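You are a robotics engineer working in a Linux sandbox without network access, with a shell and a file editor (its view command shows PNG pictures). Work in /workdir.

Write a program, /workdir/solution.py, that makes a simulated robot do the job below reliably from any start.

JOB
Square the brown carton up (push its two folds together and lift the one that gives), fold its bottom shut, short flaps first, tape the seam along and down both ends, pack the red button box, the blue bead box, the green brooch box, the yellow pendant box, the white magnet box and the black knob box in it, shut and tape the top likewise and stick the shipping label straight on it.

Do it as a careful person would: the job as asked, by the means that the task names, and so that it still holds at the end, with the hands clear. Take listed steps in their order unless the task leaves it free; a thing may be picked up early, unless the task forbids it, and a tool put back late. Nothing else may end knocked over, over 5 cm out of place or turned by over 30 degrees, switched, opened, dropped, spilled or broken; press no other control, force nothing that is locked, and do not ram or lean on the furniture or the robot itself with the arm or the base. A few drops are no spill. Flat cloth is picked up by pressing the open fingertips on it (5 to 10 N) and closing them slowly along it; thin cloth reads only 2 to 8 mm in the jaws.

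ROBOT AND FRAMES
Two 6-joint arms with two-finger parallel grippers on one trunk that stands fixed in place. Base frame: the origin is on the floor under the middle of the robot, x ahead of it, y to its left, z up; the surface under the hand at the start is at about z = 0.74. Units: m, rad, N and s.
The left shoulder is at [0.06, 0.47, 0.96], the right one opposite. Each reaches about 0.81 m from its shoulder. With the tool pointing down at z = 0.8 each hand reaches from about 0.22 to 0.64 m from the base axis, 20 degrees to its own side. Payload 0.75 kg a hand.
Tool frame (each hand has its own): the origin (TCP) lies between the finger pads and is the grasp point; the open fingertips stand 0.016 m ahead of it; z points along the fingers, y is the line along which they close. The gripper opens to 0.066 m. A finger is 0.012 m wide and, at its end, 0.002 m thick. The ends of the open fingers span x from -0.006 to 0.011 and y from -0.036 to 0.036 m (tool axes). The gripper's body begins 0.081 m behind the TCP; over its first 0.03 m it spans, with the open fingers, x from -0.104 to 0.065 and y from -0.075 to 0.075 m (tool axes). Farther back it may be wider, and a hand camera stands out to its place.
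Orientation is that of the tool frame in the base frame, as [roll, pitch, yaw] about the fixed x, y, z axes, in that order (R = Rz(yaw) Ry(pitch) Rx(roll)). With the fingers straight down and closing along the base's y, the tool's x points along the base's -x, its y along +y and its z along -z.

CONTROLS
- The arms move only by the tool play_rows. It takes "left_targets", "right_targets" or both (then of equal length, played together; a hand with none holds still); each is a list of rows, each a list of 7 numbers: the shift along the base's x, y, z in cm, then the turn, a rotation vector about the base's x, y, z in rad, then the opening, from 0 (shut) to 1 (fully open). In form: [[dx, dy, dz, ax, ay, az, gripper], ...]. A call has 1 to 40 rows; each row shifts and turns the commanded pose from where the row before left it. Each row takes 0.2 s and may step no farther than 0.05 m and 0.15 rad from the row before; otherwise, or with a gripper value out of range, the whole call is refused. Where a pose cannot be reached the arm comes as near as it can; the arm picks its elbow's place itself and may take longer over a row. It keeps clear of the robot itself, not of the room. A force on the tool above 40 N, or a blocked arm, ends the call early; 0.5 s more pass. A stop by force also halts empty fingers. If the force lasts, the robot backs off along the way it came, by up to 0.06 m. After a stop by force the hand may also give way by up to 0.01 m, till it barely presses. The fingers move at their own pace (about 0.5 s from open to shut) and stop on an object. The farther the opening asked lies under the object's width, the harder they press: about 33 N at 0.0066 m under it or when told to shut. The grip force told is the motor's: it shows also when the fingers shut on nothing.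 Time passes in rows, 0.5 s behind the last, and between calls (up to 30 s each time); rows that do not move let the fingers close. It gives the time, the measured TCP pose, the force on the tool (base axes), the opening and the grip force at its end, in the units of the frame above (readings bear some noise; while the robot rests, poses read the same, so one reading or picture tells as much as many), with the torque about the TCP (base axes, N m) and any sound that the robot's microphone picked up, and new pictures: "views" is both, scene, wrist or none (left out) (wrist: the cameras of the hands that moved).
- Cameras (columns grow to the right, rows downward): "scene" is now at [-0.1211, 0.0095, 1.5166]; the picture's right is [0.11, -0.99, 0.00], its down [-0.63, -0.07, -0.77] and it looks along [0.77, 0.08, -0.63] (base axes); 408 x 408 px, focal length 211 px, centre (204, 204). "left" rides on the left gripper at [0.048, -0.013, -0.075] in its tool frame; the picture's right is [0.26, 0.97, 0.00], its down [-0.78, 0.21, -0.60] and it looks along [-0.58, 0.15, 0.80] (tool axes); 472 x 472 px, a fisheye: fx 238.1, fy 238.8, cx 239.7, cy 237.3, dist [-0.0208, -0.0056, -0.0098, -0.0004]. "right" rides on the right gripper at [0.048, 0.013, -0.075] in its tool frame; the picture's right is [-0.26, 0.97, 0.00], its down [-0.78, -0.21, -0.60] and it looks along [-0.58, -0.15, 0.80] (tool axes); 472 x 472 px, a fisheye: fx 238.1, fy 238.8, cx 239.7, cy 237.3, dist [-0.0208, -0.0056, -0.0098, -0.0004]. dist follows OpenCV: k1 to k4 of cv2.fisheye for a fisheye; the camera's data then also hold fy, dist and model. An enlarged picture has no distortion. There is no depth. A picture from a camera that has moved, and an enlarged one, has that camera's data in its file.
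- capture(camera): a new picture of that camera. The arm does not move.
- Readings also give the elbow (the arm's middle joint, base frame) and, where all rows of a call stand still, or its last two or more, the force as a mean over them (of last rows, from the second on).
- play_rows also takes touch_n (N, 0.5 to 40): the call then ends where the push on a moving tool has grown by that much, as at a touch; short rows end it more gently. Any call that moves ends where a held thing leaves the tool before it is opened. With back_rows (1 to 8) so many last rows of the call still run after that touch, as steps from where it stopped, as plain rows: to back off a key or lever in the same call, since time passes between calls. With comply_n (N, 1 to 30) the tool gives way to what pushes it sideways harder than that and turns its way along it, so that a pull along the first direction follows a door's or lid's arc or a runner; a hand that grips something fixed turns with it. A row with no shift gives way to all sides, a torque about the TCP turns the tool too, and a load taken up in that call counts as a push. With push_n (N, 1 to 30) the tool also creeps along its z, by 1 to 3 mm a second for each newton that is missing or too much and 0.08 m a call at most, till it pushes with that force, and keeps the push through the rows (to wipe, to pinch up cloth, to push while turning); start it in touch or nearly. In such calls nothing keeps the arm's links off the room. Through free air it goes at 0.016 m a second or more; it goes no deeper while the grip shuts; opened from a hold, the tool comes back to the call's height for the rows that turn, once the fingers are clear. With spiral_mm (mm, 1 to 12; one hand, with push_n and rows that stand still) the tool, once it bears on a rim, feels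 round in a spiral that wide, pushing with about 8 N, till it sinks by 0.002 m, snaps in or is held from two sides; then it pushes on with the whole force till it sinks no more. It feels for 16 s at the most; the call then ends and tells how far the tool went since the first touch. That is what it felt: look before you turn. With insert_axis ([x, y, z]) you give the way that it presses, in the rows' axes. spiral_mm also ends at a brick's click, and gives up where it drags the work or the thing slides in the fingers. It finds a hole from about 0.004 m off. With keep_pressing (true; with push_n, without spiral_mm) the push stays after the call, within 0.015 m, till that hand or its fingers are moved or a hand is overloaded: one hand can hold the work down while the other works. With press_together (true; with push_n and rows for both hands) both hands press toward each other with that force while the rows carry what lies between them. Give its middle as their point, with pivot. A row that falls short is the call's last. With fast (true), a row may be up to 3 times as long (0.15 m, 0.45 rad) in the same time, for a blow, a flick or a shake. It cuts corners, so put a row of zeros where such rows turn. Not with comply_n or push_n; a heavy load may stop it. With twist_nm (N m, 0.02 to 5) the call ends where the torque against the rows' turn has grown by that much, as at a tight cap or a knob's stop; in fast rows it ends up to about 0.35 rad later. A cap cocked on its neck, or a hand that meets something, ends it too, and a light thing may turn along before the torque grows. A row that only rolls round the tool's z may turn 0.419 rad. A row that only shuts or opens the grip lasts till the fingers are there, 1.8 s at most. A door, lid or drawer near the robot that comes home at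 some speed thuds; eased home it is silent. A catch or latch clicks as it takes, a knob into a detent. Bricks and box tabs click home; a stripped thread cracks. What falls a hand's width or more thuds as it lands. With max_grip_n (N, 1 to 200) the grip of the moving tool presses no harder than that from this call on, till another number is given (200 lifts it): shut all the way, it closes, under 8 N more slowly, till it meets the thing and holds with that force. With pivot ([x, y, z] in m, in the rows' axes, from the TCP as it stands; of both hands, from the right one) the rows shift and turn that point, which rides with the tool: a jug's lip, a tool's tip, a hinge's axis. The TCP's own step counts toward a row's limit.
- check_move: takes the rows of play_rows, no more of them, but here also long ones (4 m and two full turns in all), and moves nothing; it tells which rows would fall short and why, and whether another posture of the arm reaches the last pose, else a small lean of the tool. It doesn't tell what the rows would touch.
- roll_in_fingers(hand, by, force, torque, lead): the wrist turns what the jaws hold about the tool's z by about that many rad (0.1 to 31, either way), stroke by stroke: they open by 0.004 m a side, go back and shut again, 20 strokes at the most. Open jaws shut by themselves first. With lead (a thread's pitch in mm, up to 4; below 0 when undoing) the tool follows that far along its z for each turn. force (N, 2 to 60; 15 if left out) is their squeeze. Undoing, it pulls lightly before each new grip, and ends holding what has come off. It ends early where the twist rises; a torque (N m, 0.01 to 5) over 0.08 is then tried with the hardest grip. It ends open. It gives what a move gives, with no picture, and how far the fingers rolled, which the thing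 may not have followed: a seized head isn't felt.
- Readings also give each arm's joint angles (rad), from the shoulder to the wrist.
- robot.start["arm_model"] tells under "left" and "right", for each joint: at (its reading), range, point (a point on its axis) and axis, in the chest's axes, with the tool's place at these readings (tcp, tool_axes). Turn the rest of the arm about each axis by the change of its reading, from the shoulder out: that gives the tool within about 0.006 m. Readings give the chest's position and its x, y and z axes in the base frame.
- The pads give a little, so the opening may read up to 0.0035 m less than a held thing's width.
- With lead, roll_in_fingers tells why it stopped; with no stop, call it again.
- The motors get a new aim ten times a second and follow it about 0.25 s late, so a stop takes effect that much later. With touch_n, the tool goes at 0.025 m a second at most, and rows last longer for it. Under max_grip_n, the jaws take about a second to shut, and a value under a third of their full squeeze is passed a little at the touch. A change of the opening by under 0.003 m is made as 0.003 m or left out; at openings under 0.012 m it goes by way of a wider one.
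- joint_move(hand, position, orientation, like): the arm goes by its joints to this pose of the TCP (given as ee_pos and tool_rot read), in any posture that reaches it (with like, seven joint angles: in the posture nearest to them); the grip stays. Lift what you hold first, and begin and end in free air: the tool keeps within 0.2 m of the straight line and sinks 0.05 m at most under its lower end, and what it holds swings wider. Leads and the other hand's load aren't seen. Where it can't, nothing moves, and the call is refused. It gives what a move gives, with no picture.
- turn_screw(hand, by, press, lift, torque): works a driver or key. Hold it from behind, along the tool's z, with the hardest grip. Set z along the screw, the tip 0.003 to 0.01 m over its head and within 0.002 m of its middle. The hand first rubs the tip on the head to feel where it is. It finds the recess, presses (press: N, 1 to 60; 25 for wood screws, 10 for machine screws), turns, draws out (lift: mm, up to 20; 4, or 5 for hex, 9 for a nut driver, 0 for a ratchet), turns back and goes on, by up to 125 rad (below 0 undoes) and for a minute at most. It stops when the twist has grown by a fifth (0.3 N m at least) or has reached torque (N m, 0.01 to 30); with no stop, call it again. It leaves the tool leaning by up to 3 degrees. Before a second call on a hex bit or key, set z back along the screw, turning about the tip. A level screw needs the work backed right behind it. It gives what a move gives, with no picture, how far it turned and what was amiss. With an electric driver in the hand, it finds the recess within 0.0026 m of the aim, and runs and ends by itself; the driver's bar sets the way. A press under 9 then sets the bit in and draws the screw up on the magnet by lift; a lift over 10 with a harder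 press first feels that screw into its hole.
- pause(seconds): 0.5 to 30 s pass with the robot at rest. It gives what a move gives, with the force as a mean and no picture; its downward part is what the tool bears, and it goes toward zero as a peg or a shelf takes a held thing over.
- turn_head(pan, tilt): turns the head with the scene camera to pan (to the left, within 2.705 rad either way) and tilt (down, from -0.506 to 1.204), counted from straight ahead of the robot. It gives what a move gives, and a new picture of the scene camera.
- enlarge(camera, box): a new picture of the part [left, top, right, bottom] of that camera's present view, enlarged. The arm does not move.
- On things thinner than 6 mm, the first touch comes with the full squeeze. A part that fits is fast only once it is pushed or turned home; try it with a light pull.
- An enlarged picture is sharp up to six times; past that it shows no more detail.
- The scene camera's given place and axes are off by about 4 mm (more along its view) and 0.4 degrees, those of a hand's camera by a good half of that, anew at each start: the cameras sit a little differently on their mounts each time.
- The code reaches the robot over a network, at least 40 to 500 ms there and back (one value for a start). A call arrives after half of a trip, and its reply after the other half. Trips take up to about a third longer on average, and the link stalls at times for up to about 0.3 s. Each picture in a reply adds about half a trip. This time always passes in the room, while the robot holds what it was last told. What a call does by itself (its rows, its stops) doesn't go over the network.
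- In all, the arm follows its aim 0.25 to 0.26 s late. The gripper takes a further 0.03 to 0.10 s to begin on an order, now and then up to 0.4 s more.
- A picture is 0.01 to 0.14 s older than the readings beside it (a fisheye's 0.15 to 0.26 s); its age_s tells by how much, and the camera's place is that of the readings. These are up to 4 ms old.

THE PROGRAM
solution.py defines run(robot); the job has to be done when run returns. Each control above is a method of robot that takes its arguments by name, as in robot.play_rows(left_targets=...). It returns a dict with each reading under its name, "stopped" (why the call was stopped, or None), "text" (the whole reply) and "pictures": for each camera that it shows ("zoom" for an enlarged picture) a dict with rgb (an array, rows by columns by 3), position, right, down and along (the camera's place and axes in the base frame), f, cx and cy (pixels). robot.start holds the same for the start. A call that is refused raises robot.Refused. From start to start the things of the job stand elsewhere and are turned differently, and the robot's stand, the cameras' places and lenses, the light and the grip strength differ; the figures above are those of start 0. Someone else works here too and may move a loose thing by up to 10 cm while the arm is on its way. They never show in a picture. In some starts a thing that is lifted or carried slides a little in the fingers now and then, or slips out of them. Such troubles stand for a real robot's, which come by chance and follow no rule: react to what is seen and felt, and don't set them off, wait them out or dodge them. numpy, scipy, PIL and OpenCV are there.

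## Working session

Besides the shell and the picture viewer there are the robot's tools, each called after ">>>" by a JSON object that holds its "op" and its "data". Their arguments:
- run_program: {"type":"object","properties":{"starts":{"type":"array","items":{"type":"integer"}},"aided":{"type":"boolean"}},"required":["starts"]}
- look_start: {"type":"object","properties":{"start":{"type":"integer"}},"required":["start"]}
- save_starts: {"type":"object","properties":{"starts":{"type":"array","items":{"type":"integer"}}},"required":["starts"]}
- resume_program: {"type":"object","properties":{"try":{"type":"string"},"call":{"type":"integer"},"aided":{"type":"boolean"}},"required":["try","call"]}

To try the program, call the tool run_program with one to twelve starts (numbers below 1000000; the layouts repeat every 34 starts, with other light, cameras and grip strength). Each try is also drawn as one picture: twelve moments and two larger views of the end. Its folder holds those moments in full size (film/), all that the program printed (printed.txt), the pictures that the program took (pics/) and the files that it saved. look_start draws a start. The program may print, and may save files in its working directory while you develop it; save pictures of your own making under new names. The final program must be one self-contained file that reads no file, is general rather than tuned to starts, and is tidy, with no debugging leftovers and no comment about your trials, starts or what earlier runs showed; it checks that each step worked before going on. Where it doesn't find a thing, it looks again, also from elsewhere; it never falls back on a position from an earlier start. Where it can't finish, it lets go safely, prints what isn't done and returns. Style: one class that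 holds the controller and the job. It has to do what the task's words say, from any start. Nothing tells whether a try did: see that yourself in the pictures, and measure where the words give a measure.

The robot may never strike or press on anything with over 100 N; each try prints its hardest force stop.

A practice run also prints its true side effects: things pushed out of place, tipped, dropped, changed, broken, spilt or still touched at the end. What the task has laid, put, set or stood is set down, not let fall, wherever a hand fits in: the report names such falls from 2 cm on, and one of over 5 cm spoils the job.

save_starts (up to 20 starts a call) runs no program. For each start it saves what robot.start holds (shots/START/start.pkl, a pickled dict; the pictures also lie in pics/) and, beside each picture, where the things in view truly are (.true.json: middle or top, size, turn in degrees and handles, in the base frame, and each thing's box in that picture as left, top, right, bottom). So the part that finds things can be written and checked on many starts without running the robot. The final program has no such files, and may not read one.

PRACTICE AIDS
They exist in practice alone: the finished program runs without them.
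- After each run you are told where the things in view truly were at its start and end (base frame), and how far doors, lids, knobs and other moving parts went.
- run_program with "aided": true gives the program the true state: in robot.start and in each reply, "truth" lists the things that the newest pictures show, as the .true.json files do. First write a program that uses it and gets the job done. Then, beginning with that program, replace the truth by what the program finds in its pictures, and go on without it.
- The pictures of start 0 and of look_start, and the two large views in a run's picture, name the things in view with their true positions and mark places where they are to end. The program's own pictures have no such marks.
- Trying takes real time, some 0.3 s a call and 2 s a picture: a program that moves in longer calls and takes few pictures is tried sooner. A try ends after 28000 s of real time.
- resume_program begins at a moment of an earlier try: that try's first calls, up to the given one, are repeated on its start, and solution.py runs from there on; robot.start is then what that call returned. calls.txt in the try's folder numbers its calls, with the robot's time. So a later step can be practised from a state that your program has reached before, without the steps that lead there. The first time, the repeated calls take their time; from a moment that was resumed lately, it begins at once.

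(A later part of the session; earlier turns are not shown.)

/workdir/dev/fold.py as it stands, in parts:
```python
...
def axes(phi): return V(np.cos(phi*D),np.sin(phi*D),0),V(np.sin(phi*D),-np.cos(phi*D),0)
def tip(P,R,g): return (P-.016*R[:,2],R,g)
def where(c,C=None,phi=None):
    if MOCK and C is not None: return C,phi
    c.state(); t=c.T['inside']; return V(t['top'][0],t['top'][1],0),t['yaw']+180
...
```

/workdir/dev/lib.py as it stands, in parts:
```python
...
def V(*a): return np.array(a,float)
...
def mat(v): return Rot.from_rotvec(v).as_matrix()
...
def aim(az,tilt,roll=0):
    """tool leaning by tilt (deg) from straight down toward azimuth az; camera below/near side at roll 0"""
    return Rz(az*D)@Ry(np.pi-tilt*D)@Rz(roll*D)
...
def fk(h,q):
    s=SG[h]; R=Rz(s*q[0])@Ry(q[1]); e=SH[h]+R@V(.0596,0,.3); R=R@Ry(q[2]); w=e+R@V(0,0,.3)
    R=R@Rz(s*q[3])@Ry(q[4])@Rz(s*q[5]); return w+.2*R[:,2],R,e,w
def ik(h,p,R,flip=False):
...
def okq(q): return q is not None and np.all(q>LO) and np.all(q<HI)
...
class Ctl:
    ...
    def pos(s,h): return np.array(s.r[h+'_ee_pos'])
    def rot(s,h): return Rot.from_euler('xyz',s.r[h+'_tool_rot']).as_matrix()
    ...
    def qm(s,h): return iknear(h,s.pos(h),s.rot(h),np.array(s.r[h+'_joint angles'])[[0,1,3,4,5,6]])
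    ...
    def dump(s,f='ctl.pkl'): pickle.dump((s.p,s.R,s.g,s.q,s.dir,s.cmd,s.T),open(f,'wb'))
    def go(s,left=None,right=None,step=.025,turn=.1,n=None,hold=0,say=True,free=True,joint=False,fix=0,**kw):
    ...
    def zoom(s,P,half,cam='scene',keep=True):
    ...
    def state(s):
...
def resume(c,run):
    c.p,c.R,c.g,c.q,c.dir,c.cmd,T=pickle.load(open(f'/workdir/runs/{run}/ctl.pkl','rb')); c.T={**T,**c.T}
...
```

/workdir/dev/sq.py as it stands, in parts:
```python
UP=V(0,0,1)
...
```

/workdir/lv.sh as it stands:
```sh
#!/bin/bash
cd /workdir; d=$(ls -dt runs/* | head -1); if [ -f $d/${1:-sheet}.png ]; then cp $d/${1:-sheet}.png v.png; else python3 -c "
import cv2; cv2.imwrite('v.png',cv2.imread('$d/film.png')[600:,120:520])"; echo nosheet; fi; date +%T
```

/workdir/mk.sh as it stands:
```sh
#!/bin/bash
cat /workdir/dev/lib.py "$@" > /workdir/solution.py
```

>>> {"op": "resume_program", "data": {"try": "033_start4", "call": 70, "aided": true}}

```text
start 4: the program ran to its end; ended at 121 s after 52 calls; force stops 3, the hardest at 40 N; side effects: carton back bottom is still touched; carton front bottom is still touched; picture: runs/034_start4/film.png
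truly, at the start (base frame, m): red button box middle [0.395, 0.397, 0.769], turned -87.0 degrees; brown carton inside top [0.423, 0.1, 0.818], turned -90.0 degrees; blue bead box middle [0.395, 0.303, 0.769], turned -94.0 degrees; green brooch box middle [0.485, 0.397, 0.769], turned -89.0 degrees; yellow pendant box middle [0.485, 0.303, 0.769], turned -87.0 degrees; white magnet box middle [0.575, 0.397, 0.769], turned -94.0 degrees; black knob box middle [0.575, 0.303, 0.769], turned -89.0 degrees; shipping label middle [0.5, -0.407, 0.827], turned -90.0 degrees; brown carton back bottom flap middle [0.379, -0.05, 0.751], turned to 0.0 degrees (shut 90.0, open 0.0); brown carton front bottom flap middle [0.379, 0.1, 0.742], turned to 0.0 degrees (shut 90.0, open 0.0); brown carton left bottom flap middle [0.383, 0.13, 0.748], turned to 0.0 degrees (shut 90.0, open 0.0); brown carton back wall middle [0.466, -0.05, 0.751], turned to 178.0 degrees (shut 90.0, open 0.0); brown carton left wall middle [0.465, 0.13, 0.748], turned to 2.0 degrees (shut 90.0, open 0.0); brown carton back top flap middle [0.552, -0.05, 0.751], turned to 0.0 degrees (shut 90.0, open 0.0); brown carton front top flap middle [0.552, 0.1, 0.742], turned to 0.0 degrees (shut 90.0, open 0.0); brown carton left top flap middle [0.548, 0.13, 0.748], turned to 0.0 degrees (shut 90.0, open 0.0)
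truly, at the end (base frame, m): brown carton middle [0.429, -0.012, 0.946], turned -23.0 degrees; red button box middle [0.395, 0.397, 0.769], turned -87.0 degrees; brown carton inside top [0.462, 0.069, 0.937], turned -23.0 degrees; blue bead box middle [0.395, 0.303, 0.769], turned -94.0 degrees; green brooch box middle [0.485, 0.397, 0.769], turned -89.0 degrees; yellow pendant box middle [0.485, 0.303, 0.769], turned -87.0 degrees; white magnet box middle [0.575, 0.397, 0.769], turned -94.0 degrees; black knob box middle [0.575, 0.303, 0.769], turned -89.0 degrees; shipping label middle [0.5, -0.407, 0.827], turned -90.0 degrees; brown carton front bottom flap middle [0.46, 0.031, 1.015], turned to 3.9 degrees (shut 90.0, open 0.0); brown carton back bottom flap middle [0.493, 0.148, 0.931], turned to 5.6 degrees (shut 90.0, open 0.0); brown carton left bottom flap middle [0.402, 0.105, 0.963], turned to 66.9 degrees (shut 90.0, open 0.0); brown carton right bottom flap middle [0.537, 0.051, 0.943], turned to 56.7 degrees (shut 90.0, open 0.0); brown carton back wall middle [0.463, 0.11, 0.86], turned to 89.6 degrees (shut 90.0, open 0.0); brown carton left wall middle [0.349, 0.09, 0.921], turned to 90.4 degrees (shut 90.0, open 0.0); brown carton front top flap middle [0.399, -0.053, 0.876], turned to 0.8 degrees (shut 90.0, open 0.0)
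truly, parts that move: brown carton back bottom flap turns from 90 (shut) to 0 (open) degrees: 0 at the start, -3.3 to 5.6 on the way, 5.6 at the end; brown carton front bottom flap turns from 90 (shut) to 0 (open) degrees: 0 at the start, -3 to 4.8 on the way, 3.9 at the end; brown carton left bottom flap turns from 90 (shut) to 0 (open) degrees: 0 at the start, 0 to 129.2 on the way, 66.9 at the end; brown carton back wall turns from 90 (shut) to 0 (open) degrees: 178 at the start, 88.3 to 178 on the way, 89.6 at the end; brown carton left wall turns from 90 (shut) to 0 (open) degrees: 2 at the start, 2 to 91.7 on the way, 90.4 at the end; brown carton back top flap turns from 90 (shut) to 0 (open) degrees: 0 at the start, -0.1 to 3.8 on the way, 2.4 at the end; brown carton front top flap turns from 90 (shut) to 0 (open) degrees: 0 at the start, -2.9 to 7.1 on the way, 0.8 at the end; brown carton left top flap turns from 90 (shut) to 0 (open) degrees: 0 at the start, 0 to 0 on the way, 0 at the end
=93 fbf=-2 in[0.401, 0.034, 0.906] -94.0 lbf=67 lw=87 rbf=80 rw=87
t89 r[408 -41 914] e[ 6  5 20] r3.5 F[ 8  9 16]
    C[0.323, 0.037, 0.864] yaw-94.0 tilt90 bbf=-2 bw=92 fbf=-2 in[0.4, 0.032, 0.906] -94.0 lbf=67 rbf=109 rtf=-0 rw=88
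t92 r[402 -65 961] e[ 1  1 -7] r0.8 F[5 6 0]
    C[0.322, 0.032, 0.864] yaw-92.0 tilt90 bbf=-3 bw=93 fbf=-2 in[0.399, 0.029, 0.906] -92.0 lbf=67 lw=87 rbf=56 rw=87
    C[0.322, 0.032, 0.864] yaw-92.0 tilt90 bbf=-3 bw=93 fbf=-2 in[0.399, 0.029, 0.906] -92.0 lbf=67 lw=87 rbf=56 rw=87
t98 l[444 112 970] e[ 0 -4  8] r1.3 F[ 1 -1  7] w2.6/33
    C[0.4, -0.045, 0.864] yaw-29.0 tilt90 bbf=0 bw=93 fbf=-1 in[0.437, 0.022, 0.906] -29.0 lbf=67 lw=87 rbf=56 rw=87
t107 l[475 101 984] e[14 19  2] r2.3 F[-1 19  2] w0.0/26 r[398 -48 974] e[-2 -4 -6] r1.4 F[-13 -20   0]
    C[0.413, -0.042, 0.864] yaw-30.0 tilt90 bbf=5 bw=90 fbf=5 in[0.452, 0.024, 0.906] -30.0 lbf=67 lw=90 rbf=56 rw=90
t109 l[494 111 985] e[44 50 18] r5.4 F[ 8 28 11] w0.0/25 r[409 -33 955] e[ -2  -9 -10] r2.7 F[-19 -31   2]
    C[0.433, -0.032, 0.864] yaw-30.0 tilt90 bbf=6 bw=90 fbf=4 ftf=-3 in[0.472, 0.035, 0.906] -30.0 lbf=67 lw=90 rbf=57
t110 l[506 121 986] e[61 69 41] r8.2 F[-2  6  0] w9.6/0 r[413 -29 932] e[ -4 -14 -11] r3.4 F[ 0 -2 -2]
   STOP ['stopped in row 4 (left hand): the force on the tool passed its limit at 40 N (the readings']
    C[0.442, -0.029, 0.864] yaw-31.0 tilt90 bbf=6 bw=90 fbf=4 ftf=-1 in[0.481, 0.038, 0.906] -31.0 lbf=67 lw=90 rbf=57
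t113 l[509 121 986] e[64 69 53] r9.0 F[-3  6 -1] w0.0/0 r[416 -24 929] e[ -1 -10  -2] r2.0 F[-2 -2 -1]
   STOP ['stopped in row 9 (left hand): the force on the tool passed its limit at 40 N (the readings']
    C[0.447, -0.024, 0.864] yaw-31.0 tilt90 bbf=6 bw=90 fbf=3 ftf=-1 in[0.486, 0.042, 0.906] -31.0 lbf=67 lw=90 rbf=57
t115 l[511 121 987] e[66 69 63] r10.0 F[-4  5 -1] w0.0/0 r[416 -24 919] e[-1 -9 -2] r2.1 F[-1 -2 -1]
   STOP ['stopped in row 9 (left hand): the force on the tool passed its limit at 40 N (the readings']
    C[0.448, -0.024, 0.864] yaw-31.0 tilt90 bbf=5 bw=90 fbf=2 ftf=-1 in[0.488, 0.042, 0.906] -31.0 lbf=67 lw=90 rbf=57
t119 l[467 141 988] e[98 81 66] r10.7 F[-4  5  0]
   STOP ['stopped in row 16 (left hand): the arm was blocked (hand on something outside); the comman']
    C[0.445, -0.009, 0.864] yaw-16.0 tilt89 bbf=5 bw=90 fbf=2 ftf=7 in[0.465, 0.064, 0.906] -16.0 lbf=67 lw=90 rbf=57
    C[0.43, -0.012, 0.945] yaw-23.0 tilt124 bbf=6 bw=90 fbf=4 ftf=1 in[0.462, 0.069, 0.937] -23.0 lbf=67 lw=90 rbf=57
```

```bash
cd /workdir && ./lv.sh
```

```text
05:51:16
```

View /workdir/v.png

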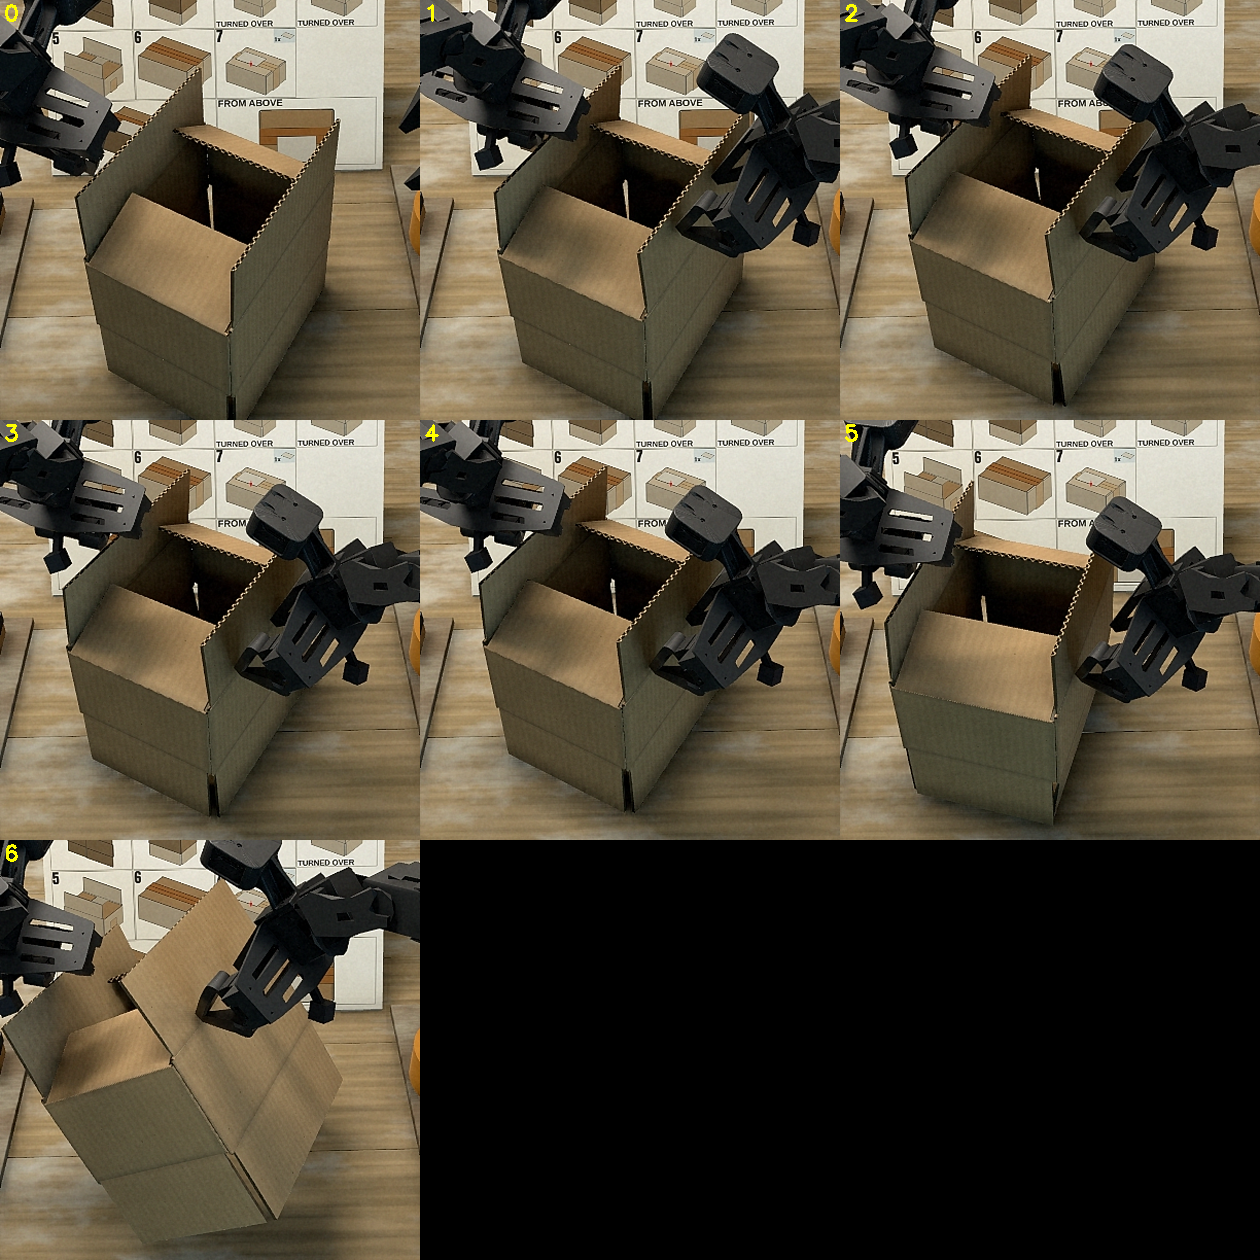

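```bash
cd /workdir
head -30 runs/034_start4/printed.txt; cat > dev/e18.py <<'E'
def main(c):
    resume(c,'033_start4'); C,phi=where(c); u,v=axes(phi); H=C+.103*u+.908*UP; R=aim(phi-90,15)
    def at(a,r=.045):
        t=a*D; return tip(H+.018*v+r*(np.cos(t)*UP-np.sin(t)*u)+.004*(np.cos(t)*u+np.sin(t)*UP),R,0)
    c.go(left=tip(H+.13*UP,aim(phi+180,30),0),say=False)
    c.go(left=tip(H+.018*v-.04*u+.1*UP,R,0),joint=True,say=False); c.go(left=at(55),fix=1,say=False)
    for seq in((75,90,105,120),(135,),(150,),(165,),(150,135,120,90,55)):
        c.go(left=[at(a) for a in seq],free=False,step=.012); c.state()
        if seq[-1]==165: c.zoom(C+.92*UP,.2); c.robot.pause(seconds=10); c.state()
    c.robot.pause(seconds=10); c.state()
    c.go(left=tip(H+.018*v-.04*u+.11*UP,R,0),say=False)
    R=aim(phi+180,20); H=C-.073*v+.912*UP+.03*u
    def at(a,r=.05):
        t=a*D; return tip(H+r*(np.cos(t)*UP-np.sin(t)*v)+.008*(np.cos(t)*v+np.sin(t)*UP),R,0)
    c.go(left=tip(H+.02*v+.12*UP,R,0),joint=True,say=False); c.go(left=at(-15),fix=1,say=False)
    for seq in((0,15,30,45),(60,75,90),(105,120),(135,),(120,90,60,30,15)):
        c.go(left=[at(a) for a in seq],free=False,step=.012); c.state()
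        if seq[-1] in(135,15): c.zoom(C+.92*UP,.22)
E
./mk.sh dev/sq.py dev/fold.py dev/e18.py && python3 dev/mock.py 4 033_start4
```

```text
    C[0.323, 0.034, 0.864] yaw-94.0 tilt90 bbf=1 bw=92 fbf=1 in[0.4, 0.029, 0.906] -94.0 lbf=73 lw=88 rbf=-0 rw=88
    C[0.323, 0.034, 0.864] yaw-93.0 tilt90 bbf=1 bw=92 fbf=1 in[0.4, 0.029, 0.906] -93.0 lbf=73 ltf=0 lw=88 rbf=-0
t80 l[477  64 962] e[ 0 -1  0] r0.2 F[-10   7   0] w2.2/33
    C[0.322, 0.03, 0.866] yaw-92.0 tilt91 bbf=-2 btf=-0 bw=92 fbf=1 in[0.399, 0.027, 0.907] -92.0 lbf=68 lw=88 rbf=-0
t85 r[406 -59 960] e[ 5 -4 -1] r1.0 F[ -6 -10   0]
    C[0.323, 0.035, 0.865] yaw-93.0 tilt90 bbf=-2 bw=94 fbf=-3 in[0.4, 0.031, 0.906] -93.0 lbf=68 lw=86 rbf=42 rw=86
t86 r[407 -44 945] e[ 5 -5  4] r1.1 F[ -6 -12   4]
    C[0.323, 0.037, 0.864] yaw-93.0 tilt90 bbf=-3 bw=94 fbf=-3 in[0.4, 0.033, 0.906] -93.0 lbf=68 lw=86 rbf=66 rw=86
t88 r[409 -38 934] e[ 7 -3 18] r1.8 F[ -6 -15  14]
    C[0.325, 0.039, 0.864] yaw-94.0 tilt90 bbf=-3 bw=93 fbf=-2 in[0.401, 0.034, 0.906] -94.0 lbf=67 lw=87 rbf=80 rw=87
t89 r[408 -41 914] e[ 6  5 20] r3.5 F[ 8  9 16]
    C[0.323, 0.037, 0.864] yaw-94.0 tilt90 bbf=-2 bw=92 fbf=-2 in[0.4, 0.032, 0.906] -94.0 lbf=67 rbf=109 rtf=-0 rw=88
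t92 r[402 -65 961] e[ 1  1 -7] r0.8 F[5 6 0]
    C[0.322, 0.032, 0.864] yaw-92.0 tilt90 bbf=-3 bw=93 fbf=-2 in[0.399, 0.029, 0.906] -92.0 lbf=67 lw=87 rbf=56 rw=87
    C[0.322, 0.032, 0.864] yaw-92.0 tilt90 bbf=-3 bw=93 fbf=-2 in[0.399, 0.029, 0.906] -92.0 lbf=67 lw=87 rbf=56 rw=87
t98 l[444 112 970] e[ 0 -4  8] r1.3 F[ 1 -1  7] w2.6/33
    C[0.4, -0.045, 0.864] yaw-29.0 tilt90 bbf=0 bw=93 fbf=-1 in[0.437, 0.022, 0.906] -29.0 lbf=67 lw=87 rbf=56 rw=87
t107 l[475 101 984] e[14 19  2] r2.3 F[-1 19  2] w0.0/26 r[398 -48 974] e[-2 -4 -6] r1.4 F[-13 -20   0]
    C[0.413, -0.042, 0.864] yaw-30.0 tilt90 bbf=5 bw=90 fbf=5 in[0.452, 0.024, 0.906] -30.0 lbf=67 lw=90 rbf=56 rw=90
t109 l[494 111 985] e[44 50 18] r5.4 F[ 8 28 11] w0.0/25 r[409 -33 955] e[ -2  -9 -10] r2.7 F[-19 -31   2]
    C[0.433, -0.032, 0.864] yaw-30.0 tilt90 bbf=6 bw=90 fbf=4 ftf=-3 in[0.472, 0.035, 0.906] -30.0 lbf=67 lw=90 rbf=57
t110 l[506 121 986] e[61 69 41] r8.2 F[-2  6  0] w9.6/0 r[413 -29 932] e[ -4 -14 -11] r3.4 F[ 0 -2 -2]
   STOP ['stopped in row 4 (left hand): the force on the tool passed its limit at 40 N (the readings']
    C[0.442, -0.029, 0.864] yaw-31.0 tilt90 bbf=6 bw=90 fbf=4 ftf=-1 in[0.481, 0.038, 0.906] -31.0 lbf=67 lw=90 rbf=57
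t113 l[509 121 986] e[64 69 53] r9.0 F[-3  6 -1] w0.0/0 r[416 -24 929] e[ -1 -10  -2] r2.0 F[-2 -2 -1]
   STOP ['stopped in row 9 (left hand): the force on the tool passed its limit at 40 N (the readings']
    C[0.447, -0.024, 0.864] yaw-31.0 tilt90 bbf=6 bw=90 fbf=3 ftf=-1 in[0.486, 0.042, 0.906] -31.0 lbf=67 lw=90 rbf=57
t115 l[511 121 987] e[66 69 63] r10.0 F[-4  5 -1] w0.0/0 r[416 -24 919] e[-1 -9 -2] r2.1 F[-1 -2 -1]
   STOP ['stopped in row 9 (left hand): the force on the tool passed its limit at 40 N (the readings']
    C[0.448, -0.024, 0.864] yaw-31.0 tilt90 bbf=5 bw=90 fbf=2 ftf=-1 in[0.488, 0.042, 0.906] -31.0 lbf=67 lw=90 rbf=57
mock ok 28 s 35 calls
```

>>> {"op": "resume_program", "data": {"try": "033_start4", "call": 70, "aided": true}}

```text
start 4: the program ran to its end; ended at 123 s after 36 calls; force stops 0; side effects: carton back bottom is still touched; picture: runs/035_start4/film.png
truly, at the start (base frame, m): red button box middle [0.395, 0.397, 0.769], turned -87.0 degrees; brown carton inside top [0.423, 0.1, 0.818], turned -90.0 degrees; blue bead box middle [0.395, 0.303, 0.769], turned -94.0 degrees; green brooch box middle [0.485, 0.397, 0.769], turned -89.0 degrees; yellow pendant box middle [0.485, 0.303, 0.769], turned -87.0 degrees; white magnet box middle [0.575, 0.397, 0.769], turned -94.0 degrees; black knob box middle [0.575, 0.303, 0.769], turned -89.0 degrees; shipping label middle [0.5, -0.407, 0.827], turned -90.0 degrees; brown carton back bottom flap middle [0.379, -0.05, 0.751], turned to 0.0 degrees (shut 90.0, open 0.0); brown carton front bottom flap middle [0.379, 0.1, 0.742], turned to 0.0 degrees (shut 90.0, open 0.0); brown carton left bottom flap middle [0.383, 0.13, 0.748], turned to 0.0 degrees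 (shut 90.0, open 0.0); brown carton back wall middle [0.466, -0.05, 0.751], turned to 178.0 degrees (shut 90.0, open 0.0); brown carton left wall middle [0.465, 0.13, 0.748], turned to 2.0 degrees (shut 90.0, open 0.0); brown carton back top flap middle [0.552, -0.05, 0.751], turned to 0.0 degrees (shut 90.0, open 0.0); brown carton front top flap middle [0.552, 0.1, 0.742], turned to 0.0 degrees (shut 90.0, open 0.0); brown carton left top flap middle [0.548, 0.13, 0.748], turned to 0.0 degrees (shut 90.0, open 0.0)
truly, at the end (base frame, m): brown carton middle [0.312, 0.035, 0.865], turned -91.0 degrees; red button box middle [0.395, 0.397, 0.769], turned -87.0 degrees; brown carton inside top [0.389, 0.034, 0.907], turned -91.0 degrees; blue bead box middle [0.395, 0.303, 0.769], turned -94.0 degrees; green brooch box middle [0.485, 0.397, 0.769], turned -89.0 degrees; yellow pendant box middle [0.485, 0.303, 0.769], turned -87.0 degrees; white magnet box middle [0.575, 0.397, 0.769], turned -94.0 degrees; black knob box middle [0.575, 0.303, 0.769], turned -89.0 degrees; shipping label middle [0.5, -0.407, 0.827], turned -90.0 degrees; brown carton back bottom flap middle [0.466, 0.024, 0.95], turned to 0.6 degrees (shut 90.0, open 0.0); brown carton front bottom flap middle [0.306, 0.036, 0.951], turned to -11.0 degrees (shut 90.0, open 0.0); brown carton left bottom flap middle [0.389, 0.099, 0.913], turned to 83.2 degrees (shut 90.0, open 0.0); brown carton right bottom flap middle [0.387, -0.077, 0.947], turned to -0.1 degrees (shut 90.0, open 0.0); brown carton back wall middle [0.465, 0.024, 0.864], turned to 93.1 degrees (shut 90.0, open 0.0); brown carton right wall middle [0.386, -0.077, 0.864], turned to 86.9 degrees (shut 90.0, open 0.0); brown carton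 left wall middle [0.391, 0.137, 0.865], turned to 86.9 degrees (shut 90.0, open 0.0)
truly, parts that move: brown carton back bottom flap turns from 90 (shut) to 0 (open) degrees: 0 at the start, -3.5 to 1.2 on the way, 0.6 at the end; brown carton front bottom flap turns from 90 (shut) to 0 (open) degrees: 0 at the start, -25.5 to 0.8 on the way, -11 at the end; brown carton left bottom flap turns from 90 (shut) to 0 (open) degrees: 0 at the start, 0 to 138 on the way, 83.2 at the end; brown carton back wall turns from 90 (shut) to 0 (open) degrees: 178 at the start, 92.5 to 178 on the way, 93.1 at the end; brown carton left wall turns from 90 (shut) to 0 (open) degrees: 2 at the start, 2 to 87.5 on the way, 86.9 at the end; brown carton back top flap turns from 90 (shut) to 0 (open) degrees: 0 at the start, 0 to 0 on the way, 0 at the end; brown carton front top flap turns from 90 (shut) to 0 (open) degrees: 0 at the start, 0 to 0 on the way, 0 at the end; brown carton left top flap turns from 90 (shut) to 0 (open) degrees: 0 at the start, 0 to 0 on the way, 0 at the end
    C[0.323, 0.034, 0.864] yaw-94.0 tilt90 bbf=1 bw=92 fbf=1 in[0.4, 0.029, 0.906] -94.0 lbf=73 lw=88 rbf=-0 rw=88
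t79 l[416  86 920] e[-3 -4 15] r1.9 F[ 1 -3  6] w0.0/24
    C[0.321, 0.034, 0.864] yaw-93.0 tilt90 bbf=1 bw=93 fbf=1 in[0.398, 0.03, 0.906] -93.0 lbf=103 ltf=0 lw=87 rbf=-0
t80 l[415  92 906] e[-3 -4 11] r1.4 F[  6 -10   3] w0.0/24
    C[0.321, 0.036, 0.864] yaw-93.0 tilt90 bbf=1 bw=93 fbf=1 in[0.397, 0.032, 0.906] -93.0 lbf=125 ltf=0 lw=87 rbf=-0
t81 l[414  97 901] e[-5 -7 14] r2.1 F[  4 -11   5] w0.0/25
    C[0.32, 0.039, 0.864] yaw-93.0 tilt90 bbf=1 bw=94 fbf=1 in[0.397, 0.034, 0.906] -93.0 lbf=135 ltf=0 lw=86 rbf=-0
t82 l[413 103 899] e[ -7 -12  18] r3.0 F[  5 -15   7] w0.0/24
    C[0.318, 0.045, 0.864] yaw-94.0 tilt90 bbf=1 bw=94 fbf=1 in[0.394, 0.039, 0.906] -94.0 lbf=136 ltf=0 lw=86 rbf=-0
    C[0.318, 0.046, 0.864] yaw-94.0 tilt90 bbf=1 bw=94 fbf=1 in[0.394, 0.04, 0.906] -94.0 lbf=138 ltf=0 lw=86 rbf=-0
t95 l[417  95 953] e[-1 -1  1] r0.3 F[-1  0 -5] w0.0/24
    C[0.318, 0.037, 0.864] yaw-93.0 tilt90 bbf=1 bw=93 fbf=1 in[0.395, 0.033, 0.906] -93.0 lbf=90 lw=87 rbf=-0 rw=87
    C[0.318, 0.037, 0.864] yaw-93.0 tilt90 bbf=1 bw=93 fbf=1 in[0.394, 0.033, 0.906] -93.0 lbf=90 lw=87 rbf=-0 rw=87
t115 l[306  70 972] e[ 6 -1  4] r0.8 F[10 -8  4] w0.0/24
    C[0.314, 0.036, 0.864] yaw-92.0 tilt90 bbf=0 bw=93 fbf=-18 in[0.391, 0.033, 0.906] -92.0 lbf=90 lw=87 rbf=-0 rw=87
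t117 l[295  73 950] e[15  0 15] r2.9 F[11 -2 14] w0.0/24
    C[0.305, 0.036, 0.863] yaw-90.0 tilt90 bbf=-2 bw=93 fbf=-26 in[0.382, 0.036, 0.906] -90.0 lbf=83 lw=87 rbf=-0 rw=87
t119 l[297  72 930] e[14 -1 22] r3.2 F[ 7  1 19] w0.0/24
    C[0.3, 0.035, 0.863] yaw-88.0 tilt89 bbf=-4 bw=94 fbf=-24 in[0.376, 0.038, 0.906] -88.0 lbf=84 lw=86 rbf=-0 rw=86
t120 l[299  70 925] e[11 -2 28] r3.4 F[ 2  8 25] w0.0/24
    C[0.301, 0.034, 0.863] yaw-89.0 tilt90 bbf=-3 bw=93 fbf=-25 in[0.377, 0.035, 0.906] -89.0 lbf=88 lw=87 rbf=-0 rw=87
t123 l[326  67 979] e[ 2 -3  2] r0.5 F[-6  6 -2] w0.0/25
    C[0.312, 0.035, 0.865] yaw-91.0 tilt90 bbf=0 bw=93 fbf=-11 in[0.389, 0.034, 0.907] -91.0 lbf=83 lw=87 rbf=-0 rw=87
```

```bash
cd /workdir && ./lv.sh
```

```text
06:02:27
```

View /workdir/v.png

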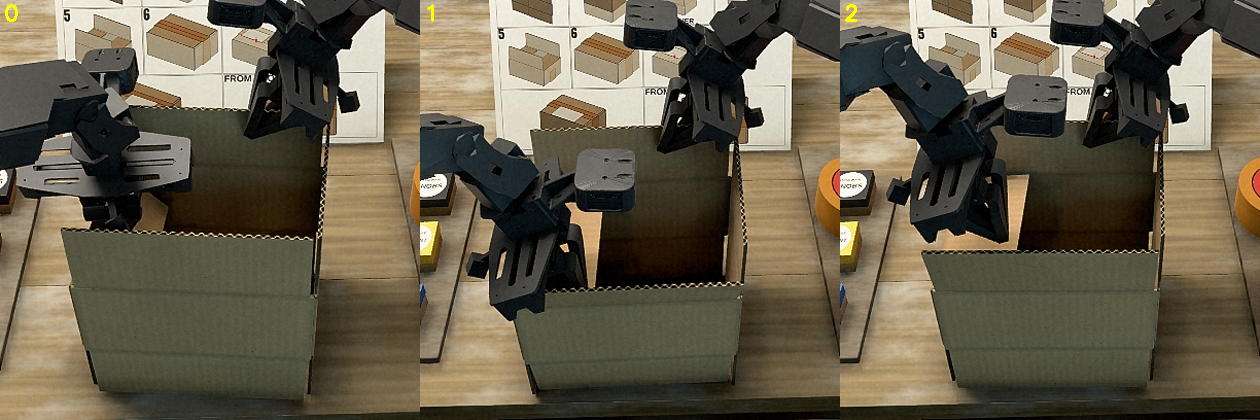

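```bash
cd /workdir
cat > dev/e19.py <<'E'
def main(c):
    resume(c,'033_start4'); C,phi=where(c); u,v=axes(phi)
    c.go(left=tip(C+.15*u+1.03*UP,aim(phi+180,45),.5),say=False)
    H=C-.073*v+.912*UP; R0=aim(phi+180,55); G=H+.082*u+.04*UP-.002*v
    c.go(left=(G-.06*R0[:,2],R0,.4),fix=1,say=False); c.go(left=(G,R0,.4),fix=1,say=False); c.go(left=(None,None,0),hold=3,free=False)
    def at(a,g=0):
        Q=mat(u*a*D); return (H+Q@(G-H),Q@R0,g)
    def swing(a0,a1): c.go(left=[at(a) for a in np.linspace(a0,a1,int(abs(a1-a0)/15)+2)[1:]],free=False,step=.012,turn=.1); c.state()
    def rest(a):
        c.go(left=at(a,1),free=False,hold=3,say=False); c.state(); c.robot.pause(seconds=5); c.state(); c.go(left=at(a,0),free=False,hold=3,say=False)
    swing(0,-40); swing(-40,-20); rest(-20)
    swing(-20,-40); c.robot.pause(seconds=25); swing(-40,-20); rest(-20)
    swing(-20,-60); swing(-60,-80); c.zoom(C+.92*UP,.25); swing(-80,-95); swing(-95,-50); rest(-50); c.zoom(C+.92*UP,.25)
E
./mk.sh dev/sq.py dev/fold.py dev/e19.py && python3 dev/mock.py 4 033_start4; python3 -c "
import sys; sys.path.insert(0,'dev')
from lib import *
print(mat(V(0,1,0)*-40*D)@V(0,0,1))"
```

```text
[-0.6428  0.      0.766 ]Traceback (most recent call last):
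  File "/workdir/dev/mock.py", line 26, in <module>
    with contextlib.redirect_stdout(io.StringIO()): runpy.run_path('/workdir/solution.py')['run'](r)
                                                    ~~~~~~~~~~~~~~~~~~~~~~~~~~~~~~~~~~~~~~~~~~~~~^^^
  File "/workdir/solution.py", line 162, in run
    try: main(c)
         ~~~~^^^
  File "/workdir/solution.py", line 295, in main
    swing(0,-40); swing(-40,-20); rest(-20)
    ~~~~~^^^^^^^
  File "/workdir/solution.py", line 292, in swing
    def swing(a0,a1): c.go(left=[at(a) for a in np.linspace(a0,a1,int(abs(a1-a0)/15)+2)[1:]],free=False,step=.012,turn=.1); c.state()
                      ~~~~^^^^^^^^^^^^^^^^^^^^^^^^^^^^^^^^^^^^^^^^^^^^^^^^^^^^^^^^^^^^^^^^^^^^^^^^^^^^^^^^^^^^^^^^^^^^^^^^
  File "/workdir/solution.py", line 100, in go
    assert okq(q1),(h,p+(p1-p)*t,q1)
           ~~~^^^^
AssertionError: ('left', array([0.3082, 0.1176, 0.9432]), array([ 0.7621,  0.0195,  2.3857,  2.1348,  0.517 , -3.1622]))
```

```bash
cd /workdir && for l in 70 80 90; do sed -i -E "s/R0=aim\(phi\+180,[0-9]+\)/R0=aim(phi+180,$l)/" dev/e19.py; ./mk.sh dev/sq.py dev/fold.py dev/e19.py; python3 dev/mock.py 4 033_start4 2>&1 | tail -1; done
```

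```text
AssertionError: ('left', array([0.3107, 0.1174, 0.945 ]), array([ 0.6184,  0.1555,  2.3626,  2.0282,  0.9124, -3.1327]))
AssertionError: ('left', array([0.3132, 0.1173, 0.9468]), array([ 0.553 ,  0.271 ,  2.3171,  1.9839,  1.1497, -3.1042]))
AssertionError: ('left', array([0.3161, 0.1171, 0.9481]), array([ 0.5167,  0.3971,  2.2606,  1.972 ,  1.3684, -3.0868]))
```

```bash
cd /workdir && sed -i -E "s/R0=aim\(phi\+180,[0-9]+\)/R0=aim(phi+180,70)/; s/c.go\(left=\(G-.06\*R0\[:,2\],R0,.4\),fix=1,say=False\);/c.go(left=(G-.12*R0[:,2]+.05*UP,R0,.4),joint='flip',say=False); c.go(left=(G-.06*R0[:,2],R0,.4),fix=1,say=False);/; s/tip\(C\+.15\*u\+1.03\*UP/tip(C+.22*u+1.08*UP/" dev/e19.py; ./mk.sh dev/sq.py dev/fold.py dev/e19.py; python3 dev/mock.py 4 033_start4 2>&1 | tail -1
```

```text
mock ok 37 s 42 calls
```

>>> {"op": "resume_program", "data": {"try": "033_start4", "call": 70, "aided": true}}

```text
start 4: the program ran to its end; ended at 155 s after 41 calls; force stops 0; side effects: carton back bottom is still touched; picture: runs/036_start4/film.png
truly, at the start (base frame, m): red button box middle [0.395, 0.397, 0.769], turned -87.0 degrees; brown carton inside top [0.423, 0.1, 0.818], turned -90.0 degrees; blue bead box middle [0.395, 0.303, 0.769], turned -94.0 degrees; green brooch box middle [0.485, 0.397, 0.769], turned -89.0 degrees; yellow pendant box middle [0.485, 0.303, 0.769], turned -87.0 degrees; white magnet box middle [0.575, 0.397, 0.769], turned -94.0 degrees; black knob box middle [0.575, 0.303, 0.769], turned -89.0 degrees; shipping label middle [0.5, -0.407, 0.827], turned -90.0 degrees; brown carton back bottom flap middle [0.379, -0.05, 0.751], turned to 0.0 degrees (shut 90.0, open 0.0); brown carton front bottom flap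 middle [0.379, 0.1, 0.742], turned to 0.0 degrees (shut 90.0, open 0.0); brown carton left bottom flap middle [0.383, 0.13, 0.748], turned to 0.0 degrees (shut 90.0, open 0.0); brown carton back wall middle [0.466, -0.05, 0.751], turned to 178.0 degrees (shut 90.0, open 0.0); brown carton left wall middle [0.465, 0.13, 0.748], turned to 2.0 degrees (shut 90.0, open 0.0); brown carton back top flap middle [0.552, -0.05, 0.751], turned to 0.0 degrees (shut 90.0, open 0.0); brown carton front top flap middle [0.552, 0.1, 0.742], turned to 0.0 degrees (shut 90.0, open 0.0); brown carton left top flap middle [0.548, 0.13, 0.748], turned to 0.0 degrees (shut 90.0, open 0.0)
truly, at the end (base frame, m): brown carton middle [0.315, 0.018, 0.864], turned -90.0 degrees; red button box middle [0.395, 0.397, 0.769], turned -87.0 degrees; brown carton inside top [0.391, 0.017, 0.906], turned -90.0 degrees; blue bead box middle [0.395, 0.303, 0.769], turned -94.0 degrees; green brooch box middle [0.485, 0.397, 0.769], turned -89.0 degrees; yellow pendant box middle [0.485, 0.303, 0.769], turned -87.0 degrees; white magnet box middle [0.575, 0.397, 0.769], turned -94.0 degrees; black knob box middle [0.575, 0.303, 0.769], turned -89.0 degrees; shipping label middle [0.5, -0.407, 0.827], turned -90.0 degrees; brown carton back bottom flap middle [0.468, 0.022, 0.95], turned to 0.7 degrees (shut 90.0, open 0.0); brown carton left bottom flap middle [0.393, 0.092, 0.923], turned to 66.9 degrees (shut 90.0, open 0.0); brown carton left wall middle [0.392, 0.127, 0.864], turned to 92.2 degrees (shut 90.0, open 0.0); brown carton right bottom flap middle [0.39, -0.087, 0.946], turned to -0.1 degrees (shut 90.0, open 0.0); brown carton front bottom flap middle [0.314, 0.018, 0.95], turned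 to -1.5 degrees (shut 90.0, open 0.0); brown carton back wall middle [0.468, 0.022, 0.864], turned to 87.8 degrees (shut 90.0, open 0.0); brown carton right wall middle [0.391, -0.087, 0.864], turned to 92.2 degrees (shut 90.0, open 0.0)
truly, parts that move: brown carton back bottom flap turns from 90 (shut) to 0 (open) degrees: 0 at the start, -1.1 to 1.2 on the way, 0.7 at the end; brown carton front bottom flap turns from 90 (shut) to 0 (open) degrees: 0 at the start, -6.6 to 0.8 on the way, -1.5 at the end; brown carton left bottom flap turns from 90 (shut) to 0 (open) degrees: 0 at the start, 0 to 73.3 on the way, 66.9 at the end; brown carton back wall turns from 90 (shut) to 0 (open) degrees: 178 at the start, 87.7 to 178 on the way, 87.8 at the end; brown carton left wall turns from 90 (shut) to 0 (open) degrees: 2 at the start, 2 to 92.3 on the way, 92.2 at the end; brown carton back top flap turns from 90 (shut) to 0 (open) degrees: 0 at the start, 0 to 0 on the way, 0 at the end; brown carton front top flap turns from 90 (shut) to 0 (open) degrees: 0 at the start, 0 to 0 on the way, 0 at the end; brown carton left top flap turns from 90 (shut) to 0 (open) degrees: 0 at the start, 0 to 0 on the way, 0 at the end
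    C[0.323, 0.034, 0.864] yaw-94.0 tilt90 bbf=1 bw=92 fbf=1 in[0.4, 0.029, 0.906] -94.0 lbf=73 lw=88 rbf=-0 rw=88
t86 l[331 114 951] e[ 0 -2 -1] r0.3 F[-4  3  1] w0.0/25
t89 l[308 118 944] e[3 0 3] r0.4 F[5 0 4] w0.0/25
    C[0.317, 0.024, 0.864] yaw-90.0 tilt90 bbf=1 bw=91 fbf=-3 in[0.393, 0.024, 0.906] -90.0 lbf=67 ltf=0 lw=89 rbf=-0 rw=89
t90 l[315 116 948] e[-2 -1 -1] r0.6 F[-6  4  1] w0.0/25
    C[0.317, 0.024, 0.864] yaw-91.0 tilt90 bbf=1 bw=90 fbf=-2 in[0.393, 0.023, 0.906] -91.0 lbf=67 lw=90 rbf=-0 rw=90
    C[0.309, 0.019, 0.864] yaw-86.0 tilt90 bbf=-1 bw=92 fbf=-7 in[0.386, 0.023, 0.906] -86.0 lbf=67 lw=88 rbf=-0 rw=88
    C[0.309, 0.019, 0.864] yaw-86.0 tilt90 bbf=-1 bw=92 fbf=-6 in[0.386, 0.023, 0.906] -86.0 lbf=67 lw=88 rbf=-0 rw=88
t101 l[306 118 940] e[ 0  0 -1] r0.6 F[ 4 -1  3] w0.0/24
    C[0.315, 0.023, 0.864] yaw-90.0 tilt90 bbf=1 bw=90 fbf=-2 in[0.392, 0.022, 0.906] -90.0 lbf=67 lw=90 rbf=-0 rw=90
t128 l[315 116 947] e[-2 -1 -2] r0.7 F[-5  2  2] w0.0/24
    C[0.315, 0.022, 0.864] yaw-90.0 tilt90 bbf=1 bw=90 fbf=-2 in[0.392, 0.021, 0.906] -90.0 lbf=67 lw=90 rbf=-0 rw=90
    C[0.309, 0.018, 0.864] yaw-87.0 tilt90 bbf=-1 bw=91 fbf=-6 in[0.386, 0.022, 0.906] -87.0 lbf=67 lw=89 rbf=-0 rw=89
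    C[0.309, 0.018, 0.864] yaw-87.0 tilt90 bbf=-1 bw=91 fbf=-6 in[0.386, 0.022, 0.906] -87.0 lbf=67 lw=89 rbf=-0 rw=89
t140 l[301 117 934] e[ 3 -1  4] r0.4 F[4 0 6] w0.0/25
    C[0.314, 0.02, 0.864] yaw-90.0 tilt90 bbf=1 bw=89 fbf=-2 in[0.391, 0.02, 0.906] -90.0 lbf=67 lw=91 rbf=-0 rw=91
t141 l[296 118 919] e[ 3 -1  2] r0.6 F[3 0 4] w0.0/25
    C[0.314, 0.018, 0.864] yaw-90.0 tilt90 bbf=1 bw=89 fbf=-2 in[0.391, 0.019, 0.906] -90.0 lbf=67 lw=91 rbf=-0 rw=91
t143 l[296 117 917] e[ 3 -2 10] r1.0 F[-4  5 12] w0.0/25
    C[0.315, 0.016, 0.864] yaw-90.0 tilt90 bbf=1 bw=88 fbf=-2 in[0.392, 0.016, 0.906] -90.0 lbf=67 lw=92 rbf=-0 rw=92
t145 l[300 118 933] e[-1  0 -3] r0.7 F[-2  1 -6] w0.0/25
    C[0.315, 0.017, 0.864] yaw-91.0 tilt90 bbf=1 bw=88 fbf=-1 in[0.392, 0.016, 0.906] -91.0 lbf=67 lw=92 rbf=-0 rw=92
    C[0.31, 0.012, 0.864] yaw-87.0 tilt90 bbf=-1 bw=89 fbf=-2 in[0.387, 0.016, 0.906] -87.0 lbf=68 lw=91 rbf=-0 rw=91
    C[0.31, 0.012, 0.864] yaw-87.0 tilt90 bbf=-1 bw=89 fbf=-2 in[0.387, 0.016, 0.906] -87.0 lbf=68 lw=91 rbf=-0 rw=91
```

```bash
cd /workdir && ./lv.sh
```

```text
06:06:28
```

View /workdir/v.png

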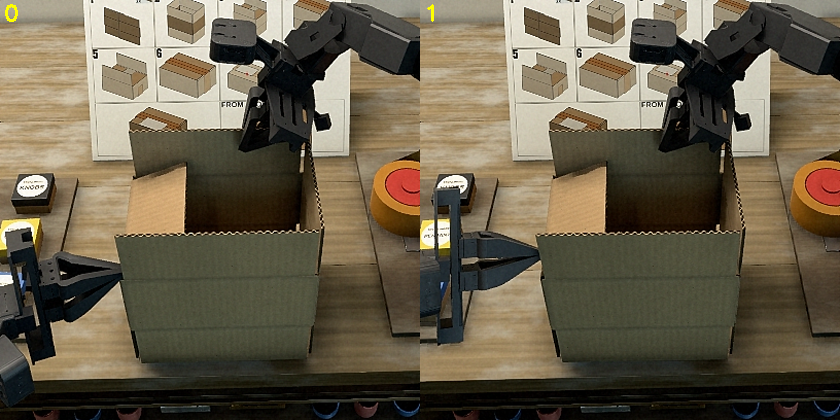

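```bash
cd /workdir && cat > dev/cal.py <<'E'
def main(c):
    import sys
    rng=np.random.default_rng(1); h='left'
    c.go(right=(V(.25,-.4,1.05),aim(20,20),1),joint=True,say=False)
    c.state(); t=min((t for n,t in c.T.items() if n.endswith('box')),key=lambda t:np.hypot(t['centre'][0],t['centre'][1]-.3)); name=t['name']
    B=np.array(t['centre']); az=(t['yaw']+45)%90-45; R=aim(az,0)
    c.go(left=(B+.08*UP,R,1),joint=True,fix=1,say=False); c.go(left=(B+.006*UP,R,1),fix=1); c.go(left=(None,None,0),hold=4,free=False,max_grip_n=15)
    c.go(left=(V(.38,.25,.98),R,0),say=False)
    out=[]; pts=np.array([[0,0,.04],[-.118,0,-.1],[.065,0,-.08],[0,.08,-.09],[0,-.08,-.09],[0,0,-.2]])
    for flip in (False,True):
        k=0
        while k<(45 if not flip else 25):
            p=rng.uniform([.3,0,.86],[.52,.35,1.08]); R=aim(rng.uniform(-140,40),rng.uniform(0,90),rng.uniform(-70,70)); q=ik(h,p,R,flip)
            if not okq(q) or np.any(np.abs(q[[3,5]])>2.8) or q[2]<.6 or q[4]>2 or q[4]<-1.65: continue
            if k and np.abs(q-c.q[h]).max()>1.6: continue
            F=[fk(h,c.q[h]+(q-c.q[h])*t) for t in np.linspace(0,1,15)]
            P=np.array([f[0]+pts@f[1].T for f in F])
            if P[...,2].min()<.82 or P[...,0].max()>.6 or P[...,0].min()<.2: continue
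            k+=1
            r=c.go(left=(p,R,0),joint='flip' if flip else True,step=.04,turn=.13,hold=2,say=False,views='wrist')
            t=[x for x in r.get('truth') or [] if x['name']==name]
            if r['stopped']: print('stop',r['stopped'])
            if t: out.append(dict(q=c.qm(h),qr=r[h+'_joint angles'],p=c.pos(h),R=c.rot(h),t=t[0],dir=c.dir[h].copy(),F=c.F(h)))
    pickle.dump(out,open('cal.pkl','wb')); print(len(out))
E
./mk.sh dev/sq.py dev/fold.py dev/cal.py; python3 dev/mock.py 4 2>&1 | tail -1;  python3 dev/mock.py 0 2>&1 | tail -1; python3 dev/mock.py 6 2>&1 | tail -1
```

```text
mock ok 216 s 77 calls
mock ok 216 s 77 calls
mock ok 215 s 77 calls
```

>>> {"op": "run_program", "data": {"starts": [4,6,16], "aided": true}}

```text
start 4: the simulator could not run this start; take another

start 6: the simulator could not run this start; take another

start 16: the simulator could not run this start; take another
```

```bash
cd /workdir && ls -dt runs/* | head -5 && for d in $(ls -dt runs/* | head -3); do echo $d; ls -la $d; tail -3 $d/printed.txt; tail -2 $d/calls.txt; done; df -h /workdir | tail -1; du -sh runs
```

```text
runs/037_start6
runs/037_start16
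runs/037_start4
runs/036_start4
runs/035_start4
runs/037_start6
total 40
drwxr-xr-x  4 agent agent  4096 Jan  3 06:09 .
drwxr-xr-x 40 agent agent  4096 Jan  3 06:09 ..
drwxr-xr-x  2 agent agent  4096 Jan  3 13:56 .link
drwxr-xr-x  2 agent agent  4096 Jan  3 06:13 pics
-rw-r--r--  1 agent agent   281 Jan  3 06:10 printed.txt
-rw-r--r--  1 agent agent 18450 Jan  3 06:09 solution.py
t10 l[405 336 799] e[ 9 -2 24] r2.4 F[-3  2  9]
   STOP ['stopped in row 3 (left hand): the force on the tool passed its limit at 48 N (the readings']
t17 l[406 340 801] e[1 4 2] r0.7 F[0 3 9] w6.2/11
runs/037_start16
total 40
drwxr-xr-x  4 agent agent  4096 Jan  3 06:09 .
drwxr-xr-x 40 agent agent  4096 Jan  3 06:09 ..
drwxr-xr-x  2 agent agent  4096 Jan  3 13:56 .link
drwxr-xr-x  2 agent agent  4096 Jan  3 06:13 pics
-rw-r--r--  1 agent agent   206 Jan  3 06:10 printed.txt
-rw-r--r--  1 agent agent 18450 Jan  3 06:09 solution.py
    C[0.428, 0.102, 0.742] yaw-81.0 tilt0 fbf=0 ftf=0 in[0.386, 0.096, 0.818] -81.0 lbf=0 ltf=0 lw=2
t10 l[386 296 775] e[-1  1  0] r0.1 F[ 2 -1  2]
t12 l[388 294 775] e[ 0 -1  0] r0.4 F[-4  4  3] w50.7/16
runs/037_start4
total 40
drwxr-xr-x  4 agent agent  4096 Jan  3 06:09 .
drwxr-xr-x 40 agent agent  4096 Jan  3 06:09 ..
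drwxr-xr-x  2 agent agent  4096 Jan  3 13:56 .link
drwxr-xr-x  2 agent agent  4096 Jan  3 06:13 pics
-rw-r--r--  1 agent agent   208 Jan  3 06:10 printed.txt
-rw-r--r--  1 agent agent 18450 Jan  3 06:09 solution.py
t10 l[393 306 775] e[-2  3  0] r0.2 F[ 2 -2  2]
t11 l[396 302 774] e[ 1 -1 -1] r0.2 F[-5  3  1]
t12 l[392 304 774] e[-3  1 -1] r0.9 F[ 2 -1  0] w51.1/15
/dev/vda        252G  1.8G   80G   3% /
325M	runstail: cannot open 'runs/037_start6/calls.txt' for reading: No such file or directory
tail: cannot open 'runs/037_start16/calls.txt' for reading: No such file or directory
tail: cannot open 'runs/037_start4/calls.txt' for reading: No such file or directory
```

```bash
cd /workdir && for s in 4 6 16; do echo $s; ls runs/037_start$s/pics | wc -l; ls runs/037_start$s/pics | tail -4; done; f=$(ls runs/037_start4/pics/*left.json | tail -1); cat $f; ls runs/037_start4/pics | grep true | wc -l; ps aux | grep -i solution | head
```

```text
4
98
073_left.json
073_left.png
074_left.json
074_left.png
6
122
086_left.json
086_left.png
088_left.json
088_left.png
16
112
081_left.json
081_left.png
082_left.json
082_left.png
{"position": [0.4878, 0.2095, 0.9998], "right": [0.4295, -0.3276, -0.8416], "down": [0.8868, -0.0228, 0.4615], "along": [-0.1704, -0.9446, 0.2807], "f": 238.1, "cx": 239.7, "cy": 237.3, "fy": 238.8, "dist": [-0.0208, -0.0056, -0.0098, -0.0004], "model": "fisheye", "age_s": 0.185}0
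agent     4384  0.0  0.0   4320  2704 ?        S    13:57   0:00 grep -i solution
```

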